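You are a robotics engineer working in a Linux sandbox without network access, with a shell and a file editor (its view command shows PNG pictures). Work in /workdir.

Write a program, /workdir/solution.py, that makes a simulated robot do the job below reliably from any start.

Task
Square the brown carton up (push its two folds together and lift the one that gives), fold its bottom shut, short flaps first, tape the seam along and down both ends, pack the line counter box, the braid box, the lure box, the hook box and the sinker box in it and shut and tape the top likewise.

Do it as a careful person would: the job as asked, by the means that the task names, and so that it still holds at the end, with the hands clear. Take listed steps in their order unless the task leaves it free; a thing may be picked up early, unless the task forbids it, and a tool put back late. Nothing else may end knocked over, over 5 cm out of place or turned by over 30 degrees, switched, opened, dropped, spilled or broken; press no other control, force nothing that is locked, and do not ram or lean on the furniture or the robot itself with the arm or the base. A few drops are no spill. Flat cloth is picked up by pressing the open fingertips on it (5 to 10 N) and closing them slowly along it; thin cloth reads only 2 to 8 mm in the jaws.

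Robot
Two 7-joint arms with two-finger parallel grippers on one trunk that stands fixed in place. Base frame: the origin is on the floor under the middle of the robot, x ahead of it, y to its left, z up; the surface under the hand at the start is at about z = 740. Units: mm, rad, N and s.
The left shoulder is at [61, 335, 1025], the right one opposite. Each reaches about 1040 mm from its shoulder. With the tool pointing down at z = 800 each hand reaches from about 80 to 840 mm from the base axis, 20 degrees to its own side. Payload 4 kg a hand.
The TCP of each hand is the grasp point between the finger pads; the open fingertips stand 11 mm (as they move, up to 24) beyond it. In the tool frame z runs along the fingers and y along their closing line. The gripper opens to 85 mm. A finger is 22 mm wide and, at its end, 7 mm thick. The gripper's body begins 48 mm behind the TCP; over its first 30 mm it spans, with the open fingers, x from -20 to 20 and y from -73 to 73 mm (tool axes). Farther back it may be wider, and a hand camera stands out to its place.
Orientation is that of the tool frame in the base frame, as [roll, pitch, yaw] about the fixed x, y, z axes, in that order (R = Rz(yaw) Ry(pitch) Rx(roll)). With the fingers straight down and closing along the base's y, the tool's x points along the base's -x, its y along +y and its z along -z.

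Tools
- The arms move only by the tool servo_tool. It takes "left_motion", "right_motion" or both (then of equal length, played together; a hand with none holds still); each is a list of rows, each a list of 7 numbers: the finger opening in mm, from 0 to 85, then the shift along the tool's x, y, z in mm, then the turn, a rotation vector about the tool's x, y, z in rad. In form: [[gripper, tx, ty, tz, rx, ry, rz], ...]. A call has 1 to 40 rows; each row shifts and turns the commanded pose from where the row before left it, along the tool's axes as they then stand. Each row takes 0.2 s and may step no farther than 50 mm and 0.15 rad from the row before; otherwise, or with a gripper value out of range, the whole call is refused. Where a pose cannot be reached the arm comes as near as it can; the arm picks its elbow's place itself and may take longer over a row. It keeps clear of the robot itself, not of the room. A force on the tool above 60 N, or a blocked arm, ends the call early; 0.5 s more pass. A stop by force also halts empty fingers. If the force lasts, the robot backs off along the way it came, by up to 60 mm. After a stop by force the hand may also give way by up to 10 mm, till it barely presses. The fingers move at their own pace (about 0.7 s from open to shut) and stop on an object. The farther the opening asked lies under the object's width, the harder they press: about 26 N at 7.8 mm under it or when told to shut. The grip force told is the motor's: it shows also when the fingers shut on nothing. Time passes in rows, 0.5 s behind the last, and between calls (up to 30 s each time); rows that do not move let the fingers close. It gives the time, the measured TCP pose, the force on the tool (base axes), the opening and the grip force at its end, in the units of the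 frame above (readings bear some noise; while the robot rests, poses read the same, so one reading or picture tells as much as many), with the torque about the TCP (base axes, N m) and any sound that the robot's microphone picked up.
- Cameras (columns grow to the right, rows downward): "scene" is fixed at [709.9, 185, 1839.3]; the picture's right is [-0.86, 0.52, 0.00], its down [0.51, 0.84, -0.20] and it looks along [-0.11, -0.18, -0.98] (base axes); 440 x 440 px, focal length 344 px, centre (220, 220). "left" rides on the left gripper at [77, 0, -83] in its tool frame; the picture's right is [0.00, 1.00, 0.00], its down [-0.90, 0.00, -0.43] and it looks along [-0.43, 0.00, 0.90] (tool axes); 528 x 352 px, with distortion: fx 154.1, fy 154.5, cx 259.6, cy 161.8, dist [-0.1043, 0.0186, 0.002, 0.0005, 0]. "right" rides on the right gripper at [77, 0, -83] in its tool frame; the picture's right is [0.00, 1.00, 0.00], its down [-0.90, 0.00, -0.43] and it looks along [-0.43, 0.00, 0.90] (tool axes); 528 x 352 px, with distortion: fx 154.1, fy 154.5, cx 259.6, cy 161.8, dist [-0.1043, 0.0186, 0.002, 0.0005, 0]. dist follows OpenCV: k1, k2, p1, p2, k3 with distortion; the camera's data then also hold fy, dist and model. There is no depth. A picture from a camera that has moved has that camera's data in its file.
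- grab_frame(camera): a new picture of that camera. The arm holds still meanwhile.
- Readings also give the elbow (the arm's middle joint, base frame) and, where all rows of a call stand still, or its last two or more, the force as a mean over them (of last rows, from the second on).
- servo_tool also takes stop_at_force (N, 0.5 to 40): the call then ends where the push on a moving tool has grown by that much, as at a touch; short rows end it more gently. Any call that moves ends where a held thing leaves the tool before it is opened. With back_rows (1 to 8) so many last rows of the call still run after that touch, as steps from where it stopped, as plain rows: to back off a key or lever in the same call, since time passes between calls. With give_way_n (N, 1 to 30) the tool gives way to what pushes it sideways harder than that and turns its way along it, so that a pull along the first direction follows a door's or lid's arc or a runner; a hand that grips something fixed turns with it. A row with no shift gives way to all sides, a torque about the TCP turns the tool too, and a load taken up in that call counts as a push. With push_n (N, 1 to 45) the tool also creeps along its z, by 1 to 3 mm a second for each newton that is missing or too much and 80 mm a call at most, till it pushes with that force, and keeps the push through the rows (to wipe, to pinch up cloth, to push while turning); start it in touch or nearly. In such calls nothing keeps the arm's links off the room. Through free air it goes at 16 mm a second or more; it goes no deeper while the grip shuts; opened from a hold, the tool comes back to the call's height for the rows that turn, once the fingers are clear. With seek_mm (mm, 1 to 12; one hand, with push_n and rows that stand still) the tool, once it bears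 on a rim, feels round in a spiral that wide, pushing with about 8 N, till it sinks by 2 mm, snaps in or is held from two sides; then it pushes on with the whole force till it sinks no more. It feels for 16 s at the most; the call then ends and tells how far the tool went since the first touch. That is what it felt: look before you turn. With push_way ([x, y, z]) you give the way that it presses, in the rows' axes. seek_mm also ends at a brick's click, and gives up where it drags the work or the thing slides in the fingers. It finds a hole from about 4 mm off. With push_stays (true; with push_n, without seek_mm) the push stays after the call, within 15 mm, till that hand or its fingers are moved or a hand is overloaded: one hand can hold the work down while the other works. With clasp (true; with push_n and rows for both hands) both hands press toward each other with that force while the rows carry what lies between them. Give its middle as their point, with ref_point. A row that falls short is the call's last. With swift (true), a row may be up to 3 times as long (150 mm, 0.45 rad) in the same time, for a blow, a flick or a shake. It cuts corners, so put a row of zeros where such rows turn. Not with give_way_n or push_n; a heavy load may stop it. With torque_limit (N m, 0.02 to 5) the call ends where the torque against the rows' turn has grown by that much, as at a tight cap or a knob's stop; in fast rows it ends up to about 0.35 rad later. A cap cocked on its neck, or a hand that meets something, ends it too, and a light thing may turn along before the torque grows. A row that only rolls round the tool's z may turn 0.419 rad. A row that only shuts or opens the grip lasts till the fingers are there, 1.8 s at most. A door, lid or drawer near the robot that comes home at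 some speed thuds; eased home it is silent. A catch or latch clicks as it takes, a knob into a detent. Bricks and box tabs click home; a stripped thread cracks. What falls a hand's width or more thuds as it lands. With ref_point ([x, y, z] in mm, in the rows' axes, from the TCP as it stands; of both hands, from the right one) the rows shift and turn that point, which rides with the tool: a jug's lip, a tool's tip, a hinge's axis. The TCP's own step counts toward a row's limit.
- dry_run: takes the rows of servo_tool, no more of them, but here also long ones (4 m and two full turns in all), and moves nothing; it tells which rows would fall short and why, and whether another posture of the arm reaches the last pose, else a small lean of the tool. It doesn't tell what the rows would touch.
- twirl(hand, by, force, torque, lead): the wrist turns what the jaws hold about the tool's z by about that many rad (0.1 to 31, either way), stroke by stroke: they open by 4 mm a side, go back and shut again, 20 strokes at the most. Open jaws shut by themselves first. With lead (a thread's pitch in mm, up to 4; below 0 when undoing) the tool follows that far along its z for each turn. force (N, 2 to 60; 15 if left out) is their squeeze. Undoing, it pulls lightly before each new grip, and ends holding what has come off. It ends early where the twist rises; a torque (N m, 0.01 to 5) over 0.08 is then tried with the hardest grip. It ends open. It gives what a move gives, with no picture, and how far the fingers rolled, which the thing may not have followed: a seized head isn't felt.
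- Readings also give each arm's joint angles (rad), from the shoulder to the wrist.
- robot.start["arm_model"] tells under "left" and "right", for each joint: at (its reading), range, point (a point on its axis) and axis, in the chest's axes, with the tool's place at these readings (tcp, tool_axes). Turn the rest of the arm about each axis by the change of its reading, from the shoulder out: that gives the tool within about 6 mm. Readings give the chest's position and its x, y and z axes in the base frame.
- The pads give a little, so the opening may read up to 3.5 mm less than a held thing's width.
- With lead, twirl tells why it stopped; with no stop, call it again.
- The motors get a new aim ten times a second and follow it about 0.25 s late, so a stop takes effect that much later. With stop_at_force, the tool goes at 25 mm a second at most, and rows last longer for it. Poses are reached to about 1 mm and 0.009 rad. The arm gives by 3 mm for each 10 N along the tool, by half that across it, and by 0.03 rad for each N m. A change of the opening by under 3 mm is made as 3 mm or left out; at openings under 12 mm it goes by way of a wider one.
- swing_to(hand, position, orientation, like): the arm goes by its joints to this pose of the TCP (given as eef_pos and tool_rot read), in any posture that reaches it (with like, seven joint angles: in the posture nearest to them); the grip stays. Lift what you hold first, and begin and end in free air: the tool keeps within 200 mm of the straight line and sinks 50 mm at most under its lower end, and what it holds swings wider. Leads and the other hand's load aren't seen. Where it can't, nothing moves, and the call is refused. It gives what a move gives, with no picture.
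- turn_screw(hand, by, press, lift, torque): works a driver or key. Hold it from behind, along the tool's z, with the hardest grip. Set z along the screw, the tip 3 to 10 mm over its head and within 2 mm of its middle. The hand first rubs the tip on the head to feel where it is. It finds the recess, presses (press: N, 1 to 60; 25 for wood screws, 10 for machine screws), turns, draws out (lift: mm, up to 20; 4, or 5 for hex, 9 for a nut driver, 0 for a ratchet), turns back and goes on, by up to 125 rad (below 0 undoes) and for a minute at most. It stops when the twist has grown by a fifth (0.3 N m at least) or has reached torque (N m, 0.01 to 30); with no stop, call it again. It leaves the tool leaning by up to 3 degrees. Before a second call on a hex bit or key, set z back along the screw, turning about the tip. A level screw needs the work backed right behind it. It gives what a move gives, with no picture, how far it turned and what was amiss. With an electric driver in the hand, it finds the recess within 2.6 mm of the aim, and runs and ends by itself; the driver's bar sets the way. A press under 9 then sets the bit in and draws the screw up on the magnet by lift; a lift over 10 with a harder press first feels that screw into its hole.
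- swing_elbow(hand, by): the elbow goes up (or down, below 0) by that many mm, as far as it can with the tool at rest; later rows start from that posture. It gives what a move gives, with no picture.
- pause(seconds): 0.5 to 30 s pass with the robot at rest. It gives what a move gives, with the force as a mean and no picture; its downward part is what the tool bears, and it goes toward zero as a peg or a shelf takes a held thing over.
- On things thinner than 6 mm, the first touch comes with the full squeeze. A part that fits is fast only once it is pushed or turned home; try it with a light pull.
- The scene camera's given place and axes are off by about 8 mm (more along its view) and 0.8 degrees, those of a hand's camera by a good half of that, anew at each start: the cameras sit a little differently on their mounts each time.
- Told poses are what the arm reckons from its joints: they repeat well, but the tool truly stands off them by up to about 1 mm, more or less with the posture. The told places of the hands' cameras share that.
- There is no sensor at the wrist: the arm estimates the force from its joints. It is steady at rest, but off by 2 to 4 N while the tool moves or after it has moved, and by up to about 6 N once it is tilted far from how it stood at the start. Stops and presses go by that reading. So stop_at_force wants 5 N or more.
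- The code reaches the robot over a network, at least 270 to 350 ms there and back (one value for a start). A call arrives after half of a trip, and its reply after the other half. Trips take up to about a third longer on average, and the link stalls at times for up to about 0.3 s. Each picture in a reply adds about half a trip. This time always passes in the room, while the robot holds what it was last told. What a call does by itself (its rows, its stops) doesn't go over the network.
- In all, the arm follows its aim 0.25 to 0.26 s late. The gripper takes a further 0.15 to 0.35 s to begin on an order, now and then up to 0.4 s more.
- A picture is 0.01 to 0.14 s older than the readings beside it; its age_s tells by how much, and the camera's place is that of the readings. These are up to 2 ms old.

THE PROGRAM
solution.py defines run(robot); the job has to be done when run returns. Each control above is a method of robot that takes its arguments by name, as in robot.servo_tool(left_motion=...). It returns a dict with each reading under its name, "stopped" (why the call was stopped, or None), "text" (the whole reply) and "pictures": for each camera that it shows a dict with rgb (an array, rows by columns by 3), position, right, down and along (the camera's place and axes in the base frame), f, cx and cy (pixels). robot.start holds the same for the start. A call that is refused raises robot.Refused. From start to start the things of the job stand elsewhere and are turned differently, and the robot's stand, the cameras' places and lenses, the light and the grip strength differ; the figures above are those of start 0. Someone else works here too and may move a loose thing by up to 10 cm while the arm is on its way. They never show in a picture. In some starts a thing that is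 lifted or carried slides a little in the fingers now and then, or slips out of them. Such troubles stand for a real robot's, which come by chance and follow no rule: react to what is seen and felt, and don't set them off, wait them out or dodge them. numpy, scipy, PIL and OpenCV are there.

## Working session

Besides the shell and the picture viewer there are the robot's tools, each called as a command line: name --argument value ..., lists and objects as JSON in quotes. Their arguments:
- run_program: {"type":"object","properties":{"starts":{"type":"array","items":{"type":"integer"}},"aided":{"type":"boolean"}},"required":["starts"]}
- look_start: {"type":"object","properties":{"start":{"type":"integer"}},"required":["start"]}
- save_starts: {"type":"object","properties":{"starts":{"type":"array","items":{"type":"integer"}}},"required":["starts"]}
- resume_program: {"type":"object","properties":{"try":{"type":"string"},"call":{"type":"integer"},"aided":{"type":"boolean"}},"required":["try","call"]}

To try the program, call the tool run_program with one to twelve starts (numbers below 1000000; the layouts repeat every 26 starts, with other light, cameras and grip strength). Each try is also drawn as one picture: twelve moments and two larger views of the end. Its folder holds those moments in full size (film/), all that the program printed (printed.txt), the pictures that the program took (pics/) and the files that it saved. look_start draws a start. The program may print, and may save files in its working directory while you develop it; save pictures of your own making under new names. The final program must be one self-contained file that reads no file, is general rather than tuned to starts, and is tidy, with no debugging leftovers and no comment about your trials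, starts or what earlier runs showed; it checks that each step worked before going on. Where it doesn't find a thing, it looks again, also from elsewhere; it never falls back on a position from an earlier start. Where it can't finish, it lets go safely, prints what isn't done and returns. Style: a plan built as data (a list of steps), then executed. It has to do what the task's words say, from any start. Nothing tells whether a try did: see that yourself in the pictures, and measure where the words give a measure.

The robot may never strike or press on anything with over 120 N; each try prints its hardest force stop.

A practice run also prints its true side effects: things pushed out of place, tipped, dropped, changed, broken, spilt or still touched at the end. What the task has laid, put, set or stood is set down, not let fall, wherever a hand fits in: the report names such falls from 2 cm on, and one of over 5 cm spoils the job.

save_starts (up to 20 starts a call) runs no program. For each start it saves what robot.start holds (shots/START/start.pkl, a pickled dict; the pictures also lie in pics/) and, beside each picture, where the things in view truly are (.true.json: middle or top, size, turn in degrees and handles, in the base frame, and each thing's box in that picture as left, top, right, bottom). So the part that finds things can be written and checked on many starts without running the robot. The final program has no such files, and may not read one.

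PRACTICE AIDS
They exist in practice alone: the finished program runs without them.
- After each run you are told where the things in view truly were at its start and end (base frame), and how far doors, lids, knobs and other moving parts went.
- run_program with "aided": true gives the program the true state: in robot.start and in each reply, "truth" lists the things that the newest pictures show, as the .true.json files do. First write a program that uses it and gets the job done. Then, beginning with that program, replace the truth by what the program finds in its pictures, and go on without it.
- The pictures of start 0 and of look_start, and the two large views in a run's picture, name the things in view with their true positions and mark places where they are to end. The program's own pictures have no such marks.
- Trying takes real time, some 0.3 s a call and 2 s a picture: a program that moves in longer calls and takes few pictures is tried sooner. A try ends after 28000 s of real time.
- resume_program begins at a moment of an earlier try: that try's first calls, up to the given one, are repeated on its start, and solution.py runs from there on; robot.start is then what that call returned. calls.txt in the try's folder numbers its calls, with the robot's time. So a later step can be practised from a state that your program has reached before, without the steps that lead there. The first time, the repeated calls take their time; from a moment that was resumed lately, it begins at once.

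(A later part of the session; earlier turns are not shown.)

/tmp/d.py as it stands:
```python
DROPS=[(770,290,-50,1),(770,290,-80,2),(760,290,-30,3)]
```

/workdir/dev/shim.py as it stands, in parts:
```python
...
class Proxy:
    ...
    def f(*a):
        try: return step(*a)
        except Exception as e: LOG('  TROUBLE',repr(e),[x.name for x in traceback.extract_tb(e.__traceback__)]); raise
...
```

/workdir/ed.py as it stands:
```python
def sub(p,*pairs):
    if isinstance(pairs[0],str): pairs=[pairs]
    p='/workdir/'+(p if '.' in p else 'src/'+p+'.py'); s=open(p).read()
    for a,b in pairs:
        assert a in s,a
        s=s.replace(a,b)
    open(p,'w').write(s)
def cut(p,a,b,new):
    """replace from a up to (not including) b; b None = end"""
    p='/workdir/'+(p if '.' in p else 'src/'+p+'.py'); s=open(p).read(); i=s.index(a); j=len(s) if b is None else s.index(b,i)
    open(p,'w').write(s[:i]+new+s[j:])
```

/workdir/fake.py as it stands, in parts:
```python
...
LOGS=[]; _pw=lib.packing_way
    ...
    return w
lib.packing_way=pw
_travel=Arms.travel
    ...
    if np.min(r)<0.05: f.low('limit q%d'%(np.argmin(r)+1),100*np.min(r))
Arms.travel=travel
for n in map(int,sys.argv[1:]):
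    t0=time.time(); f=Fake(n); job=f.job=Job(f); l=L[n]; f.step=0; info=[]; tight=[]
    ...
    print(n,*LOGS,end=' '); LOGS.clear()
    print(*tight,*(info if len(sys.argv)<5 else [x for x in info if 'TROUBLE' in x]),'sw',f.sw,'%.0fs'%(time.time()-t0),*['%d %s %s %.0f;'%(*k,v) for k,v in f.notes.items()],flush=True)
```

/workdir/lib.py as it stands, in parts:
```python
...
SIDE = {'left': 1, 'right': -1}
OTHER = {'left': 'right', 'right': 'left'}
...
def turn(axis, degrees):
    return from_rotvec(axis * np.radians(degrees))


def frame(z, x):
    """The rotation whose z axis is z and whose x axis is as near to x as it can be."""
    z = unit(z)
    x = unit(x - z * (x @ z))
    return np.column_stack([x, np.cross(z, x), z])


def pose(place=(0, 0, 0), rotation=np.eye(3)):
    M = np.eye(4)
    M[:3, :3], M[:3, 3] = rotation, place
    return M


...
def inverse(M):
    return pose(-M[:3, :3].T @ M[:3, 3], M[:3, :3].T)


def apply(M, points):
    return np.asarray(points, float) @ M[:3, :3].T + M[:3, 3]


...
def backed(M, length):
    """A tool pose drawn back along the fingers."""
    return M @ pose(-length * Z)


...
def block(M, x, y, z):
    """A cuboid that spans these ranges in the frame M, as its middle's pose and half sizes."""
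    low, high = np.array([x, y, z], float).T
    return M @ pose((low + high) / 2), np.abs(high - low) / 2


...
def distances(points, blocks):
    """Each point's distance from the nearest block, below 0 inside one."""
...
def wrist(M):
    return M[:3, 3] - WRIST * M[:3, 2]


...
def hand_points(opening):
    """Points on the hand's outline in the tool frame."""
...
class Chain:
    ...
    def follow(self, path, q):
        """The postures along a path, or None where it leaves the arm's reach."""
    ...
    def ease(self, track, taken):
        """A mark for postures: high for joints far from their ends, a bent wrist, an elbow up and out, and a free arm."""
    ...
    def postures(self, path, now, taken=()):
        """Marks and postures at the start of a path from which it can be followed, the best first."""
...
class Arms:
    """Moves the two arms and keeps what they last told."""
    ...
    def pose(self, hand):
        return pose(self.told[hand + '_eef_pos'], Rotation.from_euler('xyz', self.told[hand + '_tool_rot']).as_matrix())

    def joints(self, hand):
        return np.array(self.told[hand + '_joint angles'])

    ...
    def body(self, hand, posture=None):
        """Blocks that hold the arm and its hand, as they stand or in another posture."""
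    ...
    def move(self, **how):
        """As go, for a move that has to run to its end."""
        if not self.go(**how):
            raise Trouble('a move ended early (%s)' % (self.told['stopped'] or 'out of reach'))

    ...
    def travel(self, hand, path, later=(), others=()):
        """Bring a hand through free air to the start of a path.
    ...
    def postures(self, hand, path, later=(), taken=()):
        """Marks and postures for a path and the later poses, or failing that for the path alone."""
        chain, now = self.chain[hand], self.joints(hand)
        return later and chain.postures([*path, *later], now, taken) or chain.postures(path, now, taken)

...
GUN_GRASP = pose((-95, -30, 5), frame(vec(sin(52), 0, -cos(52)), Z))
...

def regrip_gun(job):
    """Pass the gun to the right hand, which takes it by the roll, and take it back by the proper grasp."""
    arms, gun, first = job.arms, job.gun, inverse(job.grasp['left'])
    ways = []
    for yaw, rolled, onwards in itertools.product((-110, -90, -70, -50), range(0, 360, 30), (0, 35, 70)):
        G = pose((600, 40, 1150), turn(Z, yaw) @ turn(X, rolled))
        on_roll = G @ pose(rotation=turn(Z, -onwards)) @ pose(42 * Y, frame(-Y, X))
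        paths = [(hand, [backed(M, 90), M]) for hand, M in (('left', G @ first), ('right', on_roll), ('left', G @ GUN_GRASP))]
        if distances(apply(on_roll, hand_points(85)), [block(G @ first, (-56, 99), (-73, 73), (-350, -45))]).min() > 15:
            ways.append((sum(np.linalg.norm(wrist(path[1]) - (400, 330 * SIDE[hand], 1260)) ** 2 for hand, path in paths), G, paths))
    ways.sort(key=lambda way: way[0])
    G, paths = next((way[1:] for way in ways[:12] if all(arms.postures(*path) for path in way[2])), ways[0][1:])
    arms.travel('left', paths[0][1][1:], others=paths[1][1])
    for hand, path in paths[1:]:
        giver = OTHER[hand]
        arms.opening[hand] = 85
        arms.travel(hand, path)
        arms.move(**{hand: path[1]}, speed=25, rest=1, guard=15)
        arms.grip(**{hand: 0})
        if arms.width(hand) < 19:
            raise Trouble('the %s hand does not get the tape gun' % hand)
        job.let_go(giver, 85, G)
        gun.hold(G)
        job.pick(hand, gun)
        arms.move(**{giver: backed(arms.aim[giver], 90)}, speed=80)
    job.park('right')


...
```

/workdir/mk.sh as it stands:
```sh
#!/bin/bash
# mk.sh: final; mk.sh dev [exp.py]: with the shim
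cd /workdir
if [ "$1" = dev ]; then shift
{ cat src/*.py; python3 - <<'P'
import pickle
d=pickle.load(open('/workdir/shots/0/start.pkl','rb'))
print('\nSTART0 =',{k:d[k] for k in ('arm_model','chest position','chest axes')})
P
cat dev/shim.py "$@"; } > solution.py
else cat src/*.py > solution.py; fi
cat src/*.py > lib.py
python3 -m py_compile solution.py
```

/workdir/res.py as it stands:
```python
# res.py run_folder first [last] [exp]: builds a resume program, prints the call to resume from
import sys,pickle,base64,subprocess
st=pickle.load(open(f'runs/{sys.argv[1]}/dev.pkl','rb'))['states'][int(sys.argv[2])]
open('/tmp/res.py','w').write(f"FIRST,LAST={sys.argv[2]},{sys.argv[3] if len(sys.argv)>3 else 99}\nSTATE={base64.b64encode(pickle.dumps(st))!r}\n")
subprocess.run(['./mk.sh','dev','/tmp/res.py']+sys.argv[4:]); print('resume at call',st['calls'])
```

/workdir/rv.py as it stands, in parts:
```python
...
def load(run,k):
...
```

```bash
cd /workdir && grep -v "dry row" runs/056_start124/log.txt | sed "s/ q\[[^]]*\]//g; s/{'name.*'centre'//; s/'size.*'yaw'//" | cut -c1-200 | head -120
```

```text
94 228s servo park R 371 -426 1021 F 1 0 0 g54.3  
==== 50 drop (770, 290, -50, 1)
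96 234s servo lift_gun L 839 174 841 F -2 -1 2 g59.9  
  SEE tape gun #0  0s a68 34 [ 994.8   73.8  317.9] err [ 4.5 -2.   0.  -1.1  0. ]
99 236s servo lift_gun L 871 145 807 F -2 -2 1 g59.9  
100 238s servo lift_gun L 903 116 773 F -2 -0 3 g59.9  
101 241s servo lift_gun L 903 116 773 F -3 -3 3 g22.7  
  SEE held #1 tape gun [ 0.8 -4.2  2.9 -2.  -0.2 -0.5] 74 5 None
103 247s servo lift_gun L 829 184 924 F -2 -2 -2 g22.7  
105 254s servo regrip_gun L 610 135 1122 F -0 -1 -1 g22.7  
107 259s servo regrip_gun R 578 -83 1189 F -0 1 -1 g85.1  
108 264s servo regrip_gun R 594 0 1163 F 0 -1 -1 g85.1  
109 266s servo regrip_gun R 594 1 1163 F 1 -2 -1 g54.0  
110 269s servo let_go L 611 136 1122 F -2 -1 3 g85.1  
  SEE held #2 tape gun None 6 0 None
112 272s servo regrip_gun L 562 206 1094 F -1 -3 3 g85.1  
114 276s servo regrip_gun L 577 187 1192 F -2 -1 1 g85.1  
115 281s servo regrip_gun L 613 135 1129 F -2 -0 2 g85.1  
116 283s servo regrip_gun L 612 135 1128 F -5 0 2 g33.9  
117 286s servo let_go R 594 1 1163 F -0 1 -1 g85.1  
  SEE held #3 tape gun None 19 1 None
119 288s servo regrip_gun R 578 -84 1190 F 1 1 -1 g85.1  
121 293s servo park R 371 -425 1021 F 0 -1 -0 g85.1  
123 297s servo drop L 789 269 866 F -2 -1 0 g33.9  
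124 300s servo drop L 788 268 786 F -3 -0 1 g33.9  
125 302s servo drop L 789 269 769 F -2 0 5 g33.9  
126 306s servo let_go L 789 269 768 F -2 -1 2 g60.5  
127 308s servo drop L 763 298 962 F -3 -0 1 g60.5  
129 311s servo drop L 641 588 958 F -2 -0 0 g60.8  
130 316s swing drop R 409 -2 1037 F 2 -0 1 g85.1  
136 323s servo park R 371 -426 1019 F 0 2 -1 g85.1  
  SEE tape gun att1 #5  34s a54 52 [ 771.1  288.2  309.5] 
141 357s servo lift_gun L 729 338 825 F -3 -0 2 g60.8  
  SEE tape gun att1 #6  13s a53 55 [ 771.   288.2  309.5] err [ 5.6 -0.6  0.8 -0.5 90. ]
  gun truth att 1 fit 2 [768. 293. 758. -50.] : [827.0, 224.0, 786.0], : -50.0, 'tilt': 90, 'foot_top_z': [706.0, 865.0], 'handles': [[768.0, 293.0, 758.0]]}
144 372s servo lift_gun L 759 302 795 F -1 -0 2 g60.8  
145 375s servo lift_gun L 789 266 765 F -3 -1 3 g60.8  
146 377s servo lift_gun L 789 266 766 F -2 1 2 g33.9  
  SEE held #7 tape gun None 47 5 None
148 384s servo lift_gun L 722 348 917 F -1 -2 -1 g33.9  
150 388s servo regrip_gun L 613 134 1128 F -2 1 -3 g33.9  
152 393s servo regrip_gun R 577 -84 1190 F 1 1 -2 g85.1  
153 397s servo regrip_gun R 593 0 1162 F 0 -1 -1 g85.1  
154 399s servo regrip_gun R 593 -0 1163 F 1 -2 0 g54.0  
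155 402s servo let_go L 614 134 1128 F -2 -1 0 g84.8  
  SEE held #8 tape gun None 4 0 None
157 405s servo regrip_gun L 586 206 1177 F -1 -1 2 g84.8  
159 408s servo regrip_gun L 564 206 1094 F -1 -2 2 g84.8  
160 413s servo regrip_gun L 612 134 1122 F -2 -2 2 g84.8  
161 416s servo regrip_gun L 612 135 1122 F -1 -2 2 g24.1  
162 418s servo let_go R 592 1 1163 F 0 -0 -1 g85.1  
  SEE held #9 tape gun [ 6.5 -4.8  5.7 -2.4 -0.4 -2.3] 59 0 None
164 421s servo regrip_gun R 577 -84 1190 F 1 -0 -0 g85.1  
166 426s servo park R 371 -426 1020 F 1 0 -1 g85.1  
168 431s servo lay_gun_down L 831 182 924 F -2 -0 2 g24.1  
  SEE held #10 tape gun [ 2.6 -6.8  3.7 -2.5 -0.3 -1. ] 71 4 None
170 437s servo lay_gun_down L 904 115 781 F -3 -2 1 g24.1  
171 438s servo lay_gun_down L 907 112 772 F -3 -2 1 g24.1  
172 442s servo let_go L 907 112 772 F -2 -0 2 g59.9  
173 443s servo lay_gun_down L 843 173 838 F -3 -1 3 g59.9  
  SEE tape gun #11  0s a64 32 [998.6  64.6 -43.6] err [ 4.4 -1.1  0.  -0.6  0. ]
==== 50 drop (770, 290, -80, 2)
177 446s servo lift_gun L 848 169 842 F -2 0 1 g59.9  
  SEE tape gun #12  0s a63 34 [998.7  64.8 -43.5] err [ 4.4 -1.2  0.  -0.5  0. ]
180 449s servo lift_gun L 879 139 808 F -2 -1 1 g59.9  
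181 451s servo lift_gun L 909 109 774 F -3 -1 2 g59.9  
182 453s servo lift_gun L 910 109 774 F -3 0 0 g22.4  
  SEE held #13 tape gun [-0.4 -4.4  2.3 -1.8 -0.2 -0.7] 72 5 None
184 459s servo lift_gun L 838 178 925 F -3 -0 -3 g22.4  
186 468s servo regrip_gun L 564 132 1146 F -2 -3 -3 g22.4  
188 472s servo regrip_gun R 566 -87 1150 F 0 -1 -1 g85.1  
189 476s servo regrip_gun R 589 -1 1151 F -1 0 -1 g85.1  
190 479s servo regrip_gun R 589 -1 1150 F -1 0 -1 g50.1  
191 482s servo let_go L 564 132 1147 F -1 -2 2 g85.1  
  SEE held #14 tape gun None 10 0 None
193 484s servo regrip_gun L 512 183 1126 F -2 0 7 g85.1  STOP 6 stopped in row 6 (left hand): the force on the tool passed i
Traceback (most recent call last):
  File "solution.py", line 2328, in run
    extra(job); print('done',Dev.step)
    ~~~~~^^^^^
  File "solution.py", line 2365, in extra
    LOG('==== 50 drop',d); drop(job,*d)
                           ~~~~^^^^^^^^
  File "solution.py", line 2355, in drop
    GUN_GRASP=hold=pose(vec(-95,-30,0)+5*up,frame(sin(35)*X-cos(35)*up,X+up)); regrip_gun(job); GUN_GRASP=proper
                                                                               ~~~~~~~~~~^^^^^
  File "solution.py", line 1721, in regrip_gun
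    arms.move(**{giver: backed(arms.aim[giver], 90)}, speed=80)
    ~~~~~~~~~^^^^^^^^^^^^^^^^^^^^^^^^^^^^^^^^^^^^^^^^^^^^^^^^^^
  File "solution.py", line 382, in move
    raise Trouble('a move ended early (%s)' % (self.told['stopped'] or 'out of reach'))
<run_path>.Trouble: a move ended early (stopped in row 6 (left hand): the force on the tool passed its limit at 79 N (the readings are from after the stop); the commanded pose is now the measured one)
```

```bash
cd /workdir && grep "^18[0-9]\|^19[0-9]" runs/056_start124/log.txt | cut -c1-150; ls runs/056_start124/film | tail -3
```

```text
180 449s servo lift_gun L 879 139 808 F -2 -1 1 g59.9 q[-33 144 -111 100 81 40 47]  
181 451s servo lift_gun L 909 109 774 F -3 -1 2 g59.9 q[-22 154 -116 78 80 45 56]  
182 453s servo lift_gun L 910 109 774 F -3 0 0 g22.4 q[-22 154 -116 78 80 46 57]  
184 459s servo lift_gun L 838 178 925 F -3 -0 -3 g22.4 q[-47 122 -117 118 78 48 38]  
186 468s servo regrip_gun L 564 132 1146 F -2 -3 -3 g22.4 q[90 185 161 221 -101 -189 104]  
188 472s servo regrip_gun R 566 -87 1150 F 0 -1 -1 g85.1 q[-87 106 -138 183 -98 54 58]  
189 476s servo regrip_gun R 589 -1 1151 F -1 0 -1 g85.1 q[-65 113 -143 176 -106 34 68]  
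190 479s servo regrip_gun R 589 -1 1150 F -1 0 -1 g50.1 q[-65 113 -142 176 -107 35 67]  
191 482s servo let_go L 564 132 1147 F -1 -2 2 g85.1 q[90 185 160 221 -101 -189 104]  
193 484s servo regrip_gun L 512 183 1126 F -2 0 7 g85.1 q[70 196 173 247 -107 -206 66]  STOP 6 stopped in row 6 (left hand): the force on the tool pas
09_444s.png
10_446s.png
11_484s.png
```

View /workdir/runs/056_start124/film.png

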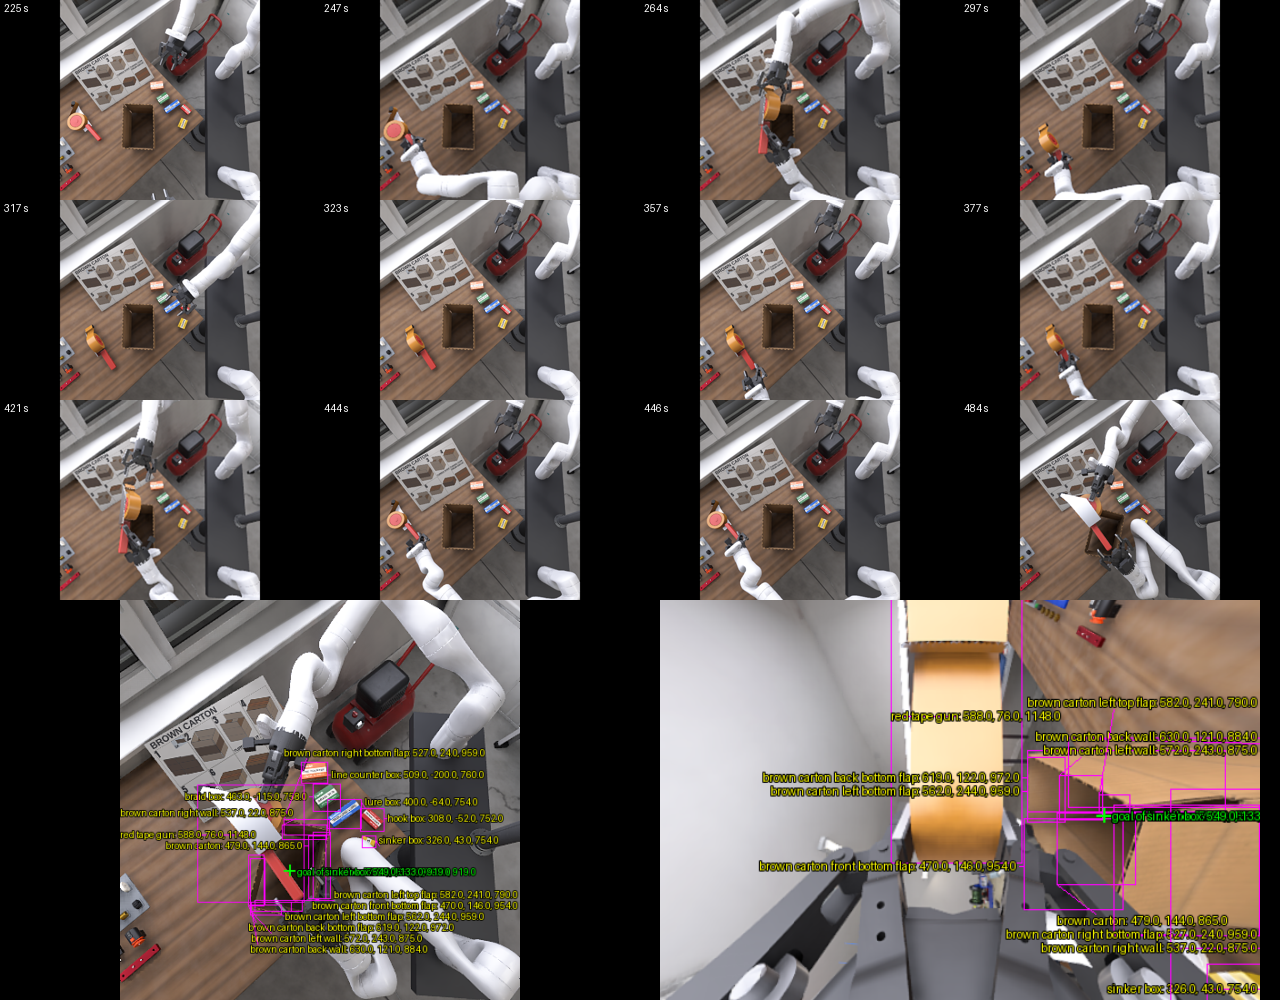

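```bash
cd /workdir && cat src/*.py > lib.py && cat > /tmp/t.py <<'E'
import sys
src=open('fake.py').read()
src=src.replace("Arms.travel=travel\n","""def travel2(a,hand,path,later=(),**k):
    travel(a,hand,path,later,**k)
    if a.load[hand]:
        t=a.chain[hand].follow([*path,*later],a.joints(hand)); LOGS.append('%d:%s'%(f.step,'-' if t is None else '%.2f'%a.chain[hand].ease(t,a.body(OTHER[hand]))))
Arms.travel=travel2
""").replace("lib.packing_way=pw","").replace("print(*tight,","print(")
exec(src)
E
export OMP_NUM_THREADS=1; (python /tmp/t.py 0 1 2 3 4 5 6 7 8 9 10 11 12 > /tmp/a.txt &  python /tmp/t.py 13 14 15 16 17 18 19 20 21 22 23 24 25 > /tmp/b.txt; wait); cat /tmp/a.txt /tmp/b.txt | cut -c1-200
```

```text
0 7:0.03 7:-0.18 9:0.31 10:0.35 11:-0.05 12:0.21 13:0.08 16:0.14 16:0.14 sw 24 25s 7 run_tape limit q7 3; 7 lay_gun_down limit q1 3;
1 7:0.21 7:0.08 9:0.34 10:0.35 11:0.18 12:0.18 13:0.32 16:0.06 16:0.11 sw 21 25s
2 7:0.21 7:0.12 9:0.35 10:0.35 11:0.32 12:0.28 13:0.32 16:0.14 16:0.12 sw 23 27s
3 7:0.13 7:0.10 9:0.35 10:0.35 11:0.20 12:0.35 13:0.05 16:-0.04 16:0.15 sw 43 35s 9 sweep l REACH 431; 16 run_tape limit q7 3;
4 7:0.22 7:0.18 9:0.23 10:0.18 11:0.12 12:0.08 13:0.29 16:0.09 16:0.20 sw 29 27s 9 sweep l REACH 346; 15 fold_long_flaps limit q7 3;
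5 7:0.20 7:-0.04 9:0.35 10:0.15 11:0.22 12:0.21 13:0.07 16:0.11 16:-0.04 sw 42 29s
6 7:0.16 7:0.12 9:0.31 10:0.35 11:0.16 12:0.06 13:0.22 16:0.08 16:0.08 sw 33 25s 9 sweep l REACH 345;
7 7:0.23 7:0.12 9:0.28 10:0.32 11:0.32 12:0.19 13:0.30 16:0.09 16:0.12 sw 32 26s
8 7:0.21 7:0.13 9:0.28 10:0.35 11:0.06 12:0.28 13:0.35 16:-0.01 16:0.20 sw 30 26s 11 take_box limit q7 4; 15 fold_long_flaps limit q7 3; 16 run_tape limit q7 3;
9 7:0.05 7:0.12 9:0.32 10:0.35 11:0.00 12:0.25 13:0.09 16:0.12 16:0.17 sw 22 23s
10 7:0.14 7:0.12 9:0.35 10:0.31 11:0.09 12:0.17 13:0.23 16:0.06 16:0.15 sw 33 29s
11 7:-0.02 7:0.02 9:0.35 10:0.24 11:0.18 12:0.02 13:0.25 16:0.11 16:0.01 sw 25 30s 3 overbend l table 1; 7 run_tape limit q7 3;
12 7:0.23 7:0.12 9:0.24 10:0.24 11:-0.08 12:0.19 13:0.32 16:0.09 16:0.15 sw 32 28s
13 7:-0.01 7:0.03 9:0.17 10:0.27 11:-0.09 12:0.06 13:0.31 16:0.05 16:0.03 sw 33 28s
14 7:0.22 7:0.10 9:0.14 10:0.16 11:0.16 12:0.14 13:0.12 16:0.08 16:0.14 sw 41 28s 9 sweep l REACH 357;
15 7:0.23 7:0.13 9:0.25 10:0.32 11:0.20 12:0.20 13:0.31 16:0.08 16:0.13 sw 28 27s 3 overbend l table 1;
16 7:-0.01 7:0.03 9:0.35 10:0.35 11:0.28 12:0.27 13:0.33 16:-0.09 16:0.04 sw 32 29s 16 run_tape limit q7 3;
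17 7:0.23 7:0.12 9:0.32 10:0.35 11:0.24 12:0.24 13:0.34 16:0.13 16:0.15 sw 33 26s 9 sweep l REACH 337;
18 7:0.03 7:0.15 9:0.33 10:0.35 11:0.29 12:0.17 13:0.06 16:0.10 16:0.15 sw 34 26s 7 run_tape limit q7 3; 9 sweep l REACH 354;
19 7:0.10 7:0.16 9:0.15 10:0.35 11:-0.00 12:0.27 13:0.33 16:0.13 16:0.12 sw 28 27s 3 overbend l table 1;
20 7:-0.00 7:0.10 9:0.35 10:0.35 11:0.00 12:0.14 13:0.09 16:-0.00 16:0.10 sw 25 25s 7 run_tape limit q7 3; 9 sweep l REACH 331;
21 7:0.09 7:0.09 9:0.26 10:0.35 11:0.32 12:0.04 13:0.32 16:0.13 16:0.07 sw 37 37s
22 7:0.22 7:0.16 9:0.34 10:0.35 11:0.34 12:0.19 13:0.29 16:0.12 16:0.12 sw 24 26s
23 7:0.22 7:0.11 9:0.32 10:0.35 11:0.33 12:0.17 13:0.30 16:0.06 16:0.13 sw 24 25s 9 sweep l REACH 339;
24 7:-0.05 7:0.02 9:0.35 10:0.31 11:0.33 12:0.31 13:0.34 16:-0.16 16:0.02 sw 27 27s 7 run_tape limit q7 3; 16 run_tape limit q7 3;
25 7:0.08 7:0.14 9:0.19 10:0.35 11:0.32 12:0.19 13:0.32 16:0.02 16:0.14 sw 40 28s 9 sweep l REACH 335; 16 taped r arm-thing -0; 18 clear_hands r arm-thing -0;
```

```bash
cd /workdir && python - <<'E'
from ed import *
cut('70_shut','def regrip_gun(job):','''    for hand, path in paths[1:]:''','''def meeting(job):
    """A pose for the gun in the air, and there the paths to the present hold, to the roll and to the proper grasp."""
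    arms, hold, ways = job.arms, inverse(job.grasp['left']), []
    for yaw, pitch, rolled, onwards in itertools.product((-90, -70, -50), (0, 25, 45), range(0, 360, 30), (0, 35, 70)):
        G = pose((690, 30, 1170), turn(Z, yaw) @ turn(Y, pitch) @ turn(X, rolled))
        on_roll = G @ pose(rotation=turn(Z, -onwards)) @ pose(42 * Y, frame(-Y, X))
        paths = [(hand, [backed(M, 90), M]) for hand, M in (('left', G @ hold), ('right', on_roll), ('left', G @ GUN_GRASP))]
        if distances(apply(on_roll, hand_points(85)), [block(G @ hold, (-56, 99), (-73, 73), (-350, -45))]).min() > 15:
            ways.append((max(np.linalg.norm(wrist(path[1]) - (520, 300 * SIDE[hand], 1330)) for hand, path in paths), G, paths))
    ways.sort(key=lambda way: way[0])
    return max(ways[:8], key=lambda way: min((arms.postures(*path) or [(-1,)])[0][0] for path in way[2]))[1:]


def regrip_gun(job):
    """Pass the gun to the right hand, which takes it by the roll, and take it back by the proper grasp."""
    arms, gun = job.arms, job.gun
    G, paths = meeting(job)
    arms.travel('left', paths[0][1][::-1], others=paths[1][1])
''')
sub('70_shut',"arms.move(**{giver: backed(arms.aim[giver], 90)}, speed=80)","arms.move(**{giver: backed(arms.aim[giver], 90)}, speed=25, guard=15)")
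E
echo "DROPS=[(770,290,-80,2),(760,290,-30,3)]" > /tmp/d.py && python res.py 053_start124 5 4 dev/drop.py /tmp/d.py
```

```text
resume at call 92
```

resume_program --try "053_start124" --call 92 --aided true

```text
start 124: the program ran to its end; ended at 262 s after 17 calls; force stops 0; side effects: pc gun is still touched; picture: runs/057_start124/film.png
truly, at the start (base frame, mm): line counter box middle [509.0, -200.0, 760.0], turned -169.0 degrees; brown carton inside top [631.0, 177.0, 818.0], turned -128.0 degrees; braid box middle [463.0, -115.0, 758.0], turned -142.0 degrees; lure box middle [400.0, -64.0, 754.0], turned -141.0 degrees; hook box middle [308.0, -52.0, 752.0], turned -41.0 degrees; sinker box middle [326.0, 43.0, 754.0], turned -110.0 degrees; brown carton left bottom flap middle [621.0, 229.0, 748.0], turned to 0.0 degrees (shut 90.0, open 0.0); brown carton front bottom flap middle [596.0, 204.0, 742.0], turned to 0.0 degrees (shut 90.0, open 0.0); brown carton back top flap middle [646.0, -23.0, 751.0], turned to 0.0 degrees (shut 90.0, open 0.0); brown carton back wall middle [575.0, 31.0, 751.0], turned to 178.0 degrees (shut 90.0, open 0.0); brown carton back bottom flap middle [505.0, 85.0, 751.0], turned to 0.0 degrees (shut 90.0, open 0.0); brown carton left wall middle [688.0, 178.0, 748.0], turned to 2.0 degrees (shut 90.0, open 0.0); carton leaflet middle [787.0, -250.0, 825.0], turned -142.0 degrees; brown carton front top flap middle [737.0, 96.0, 742.0], turned to 0.0 degrees (shut 90.0, open 0.0); brown carton left top flap middle [755.0, 126.0, 748.0], turned to 0.0 degrees (shut 90.0, open 0.0)
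truly, at the end (base frame, mm): brown carton middle [502.0, 97.0, 866.0], turned -85.0 degrees; line counter box middle [509.0, -200.0, 760.0], turned -169.0 degrees; brown carton inside top [579.0, 104.0, 911.0], turned -85.0 degrees; braid box middle [463.0, -115.0, 758.0], turned -142.0 degrees; lure box middle [400.0, -64.0, 754.0], turned -141.0 degrees; hook box middle [308.0, -52.0, 752.0], turned -41.0 degrees; sinker box middle [326.0, 43.0, 754.0], turned -110.0 degrees; red tape gun middle [671.0, 62.0, 1173.0], turned -50.0 degrees; brown carton back bottom flap middle [656.0, 100.0, 955.0], turned to -0.2 degrees (shut 90.0, open 0.0); brown carton left bottom flap middle [570.0, 210.0, 951.0], turned to -0.0 degrees (shut 90.0, open 0.0); brown carton front bottom flap middle [503.0, 97.0, 955.0], turned to 0.1 degrees (shut 90.0, open 0.0); brown carton right bottom flap middle [589.0, -13.0, 951.0], turned to -0.0 degrees (shut 90.0, open 0.0); brown carton back wall middle [656.0, 100.0, 866.0], turned to 94.0 degrees (shut 90.0, open 0.0); brown carton left wall middle [570.0, 210.0, 866.0], turned to 86.0 degrees (shut 90.0, open 0.0); brown carton right wall middle [589.0, -13.0, 866.0], turned to 86.0 degrees (shut 90.0, open 0.0); brown carton back top flap middle [656.0, 100.0, 778.0], turned to 0.0 degrees (shut 90.0, open 0.0)
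truly, parts that move: brown carton left bottom flap turns from 90 (shut) to 0 (open) degrees: 0 at the start, 0 to 0 on the way, -0 at the end; brown carton front bottom flap turns from 90 (shut) to 0 (open) degrees: 0 at the start, 0 to 0.1 on the way, 0.1 at the end; brown carton back top flap turns from 90 (shut) to 0 (open) degrees: 0 at the start, 0 to 0 on the way, 0 at the end; brown carton back wall turns from 90 (shut) to 0 (open) degrees: 178 at the start, 94 to 178 on the way, 94 at the end; brown carton back bottom flap turns from 90 (shut) to 0 (open) degrees: 0 at the start, -0.2 to 0 on the way, -0.2 at the end; brown carton left wall turns from 90 (shut) to 0 (open) degrees: 2 at the start, 2 to 86 on the way, 86 at the end; brown carton front top flap turns from 90 (shut) to 0 (open) degrees: 0 at the start, 0 to 0.1 on the way, 0.1 at the end; brown carton left top flap turns from 90 (shut) to 0 (open) degrees: 0 at the start, 0 to 0 on the way, -0 at the end
FAILED step -1 NoWay('the right arm finds no way to [ 670.  -49. 1274.]')
```

```bash
cd /workdir && grep -v "dry row" runs/057_start124/log.txt | sed "s/{'name.*'centre'//; s/'size.*'yaw'//; s/'foot.*'handles'//" | grep -v "lay_gun\|let_go\|park\|drop [LR]\|SEE held" | cut -c1-150 | head -120
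```

```text
==== 50 drop (770, 290, -80, 2)
96 234s servo lift_gun L 839 173 842 F -2 -1 2 g59.9 q[5 103 13 126 163 -64 -123]  
  SEE tape gun #0  0s a66 33 [ 994.7   73.7  317.8] err [ 4.5 -2.2  0.  -1.2  0. ]
99 236s servo lift_gun L 871 145 807 F -2 -1 2 g59.9 q[10 116 15 109 166 -62 -132]  
100 238s servo lift_gun L 903 116 772 F -3 -2 1 g59.9 q[15 129 19 88 170 -62 -147]  
101 241s servo lift_gun L 903 116 773 F -1 -2 4 g22.7 q[15 129 19 88 170 -62 -147]  
103 247s servo lift_gun L 829 183 923 F -2 -1 -2 g22.7 q[7 90 20 127 177 -72 -141]  
105 257s servo regrip_gun L 636 112 1184 F -2 -2 -2 g22.7 q[20 24 -26 217 295 80 -71]  
107 259s servo regrip_gun R 371 -425 1151 F 1 1 -2 g85.1 q[-156 30 -70 169 -69 168 208]  
109 262s servo regrip_gun R 371 -425 1281 F 0 0 -1 g85.1 q[-156 25 -74 133 -79 196 177]  
Traceback (most recent call last):
  File "solution.py", line 2333, in run
    extra(job); print('done',Dev.step)
    ~~~~~^^^^^
  File "solution.py", line 2370, in extra
    LOG('==== 50 drop',d); drop(job,*d)
                           ~~~~^^^^^^^^
  File "solution.py", line 2360, in drop
    GUN_GRASP=hold=pose(vec(-95,-30,0)+5*up,frame(sin(35)*X-cos(35)*up,X+up)); regrip_gun(job); GUN_GRASP=proper
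                                                                               ~~~~~~~~~~^^^^^
  File "solution.py", line 1718, in regrip_gun
    arms.travel(hand, path)
    ~~~~~~~~~~~^^^^^^^^^^^^
  File "solution.py", line 449, in travel
    raise NoWay('the %s arm finds no way to %s' % (hand, path[0][:3, 3].round()))
<run_path>.NoWay: the right arm finds no way to [ 670.  -49. 1274.]
```

```bash
cd /workdir && wc -l src/*.py && ls runs | tail -8
```

```text
   143 src/10_geometry.py
   354 src/20_arms.py
   154 src/30_things.py
   299 src/40_sight.py
   265 src/50_job.py
   203 src/60_square.py
   475 src/70_shut.py
   248 src/80_pack.py
    68 src/90_plan.py
  2209 total
053_start124
053_start126
053_start127
053_start129
054_start124
055_start124
056_start124
057_start124
```

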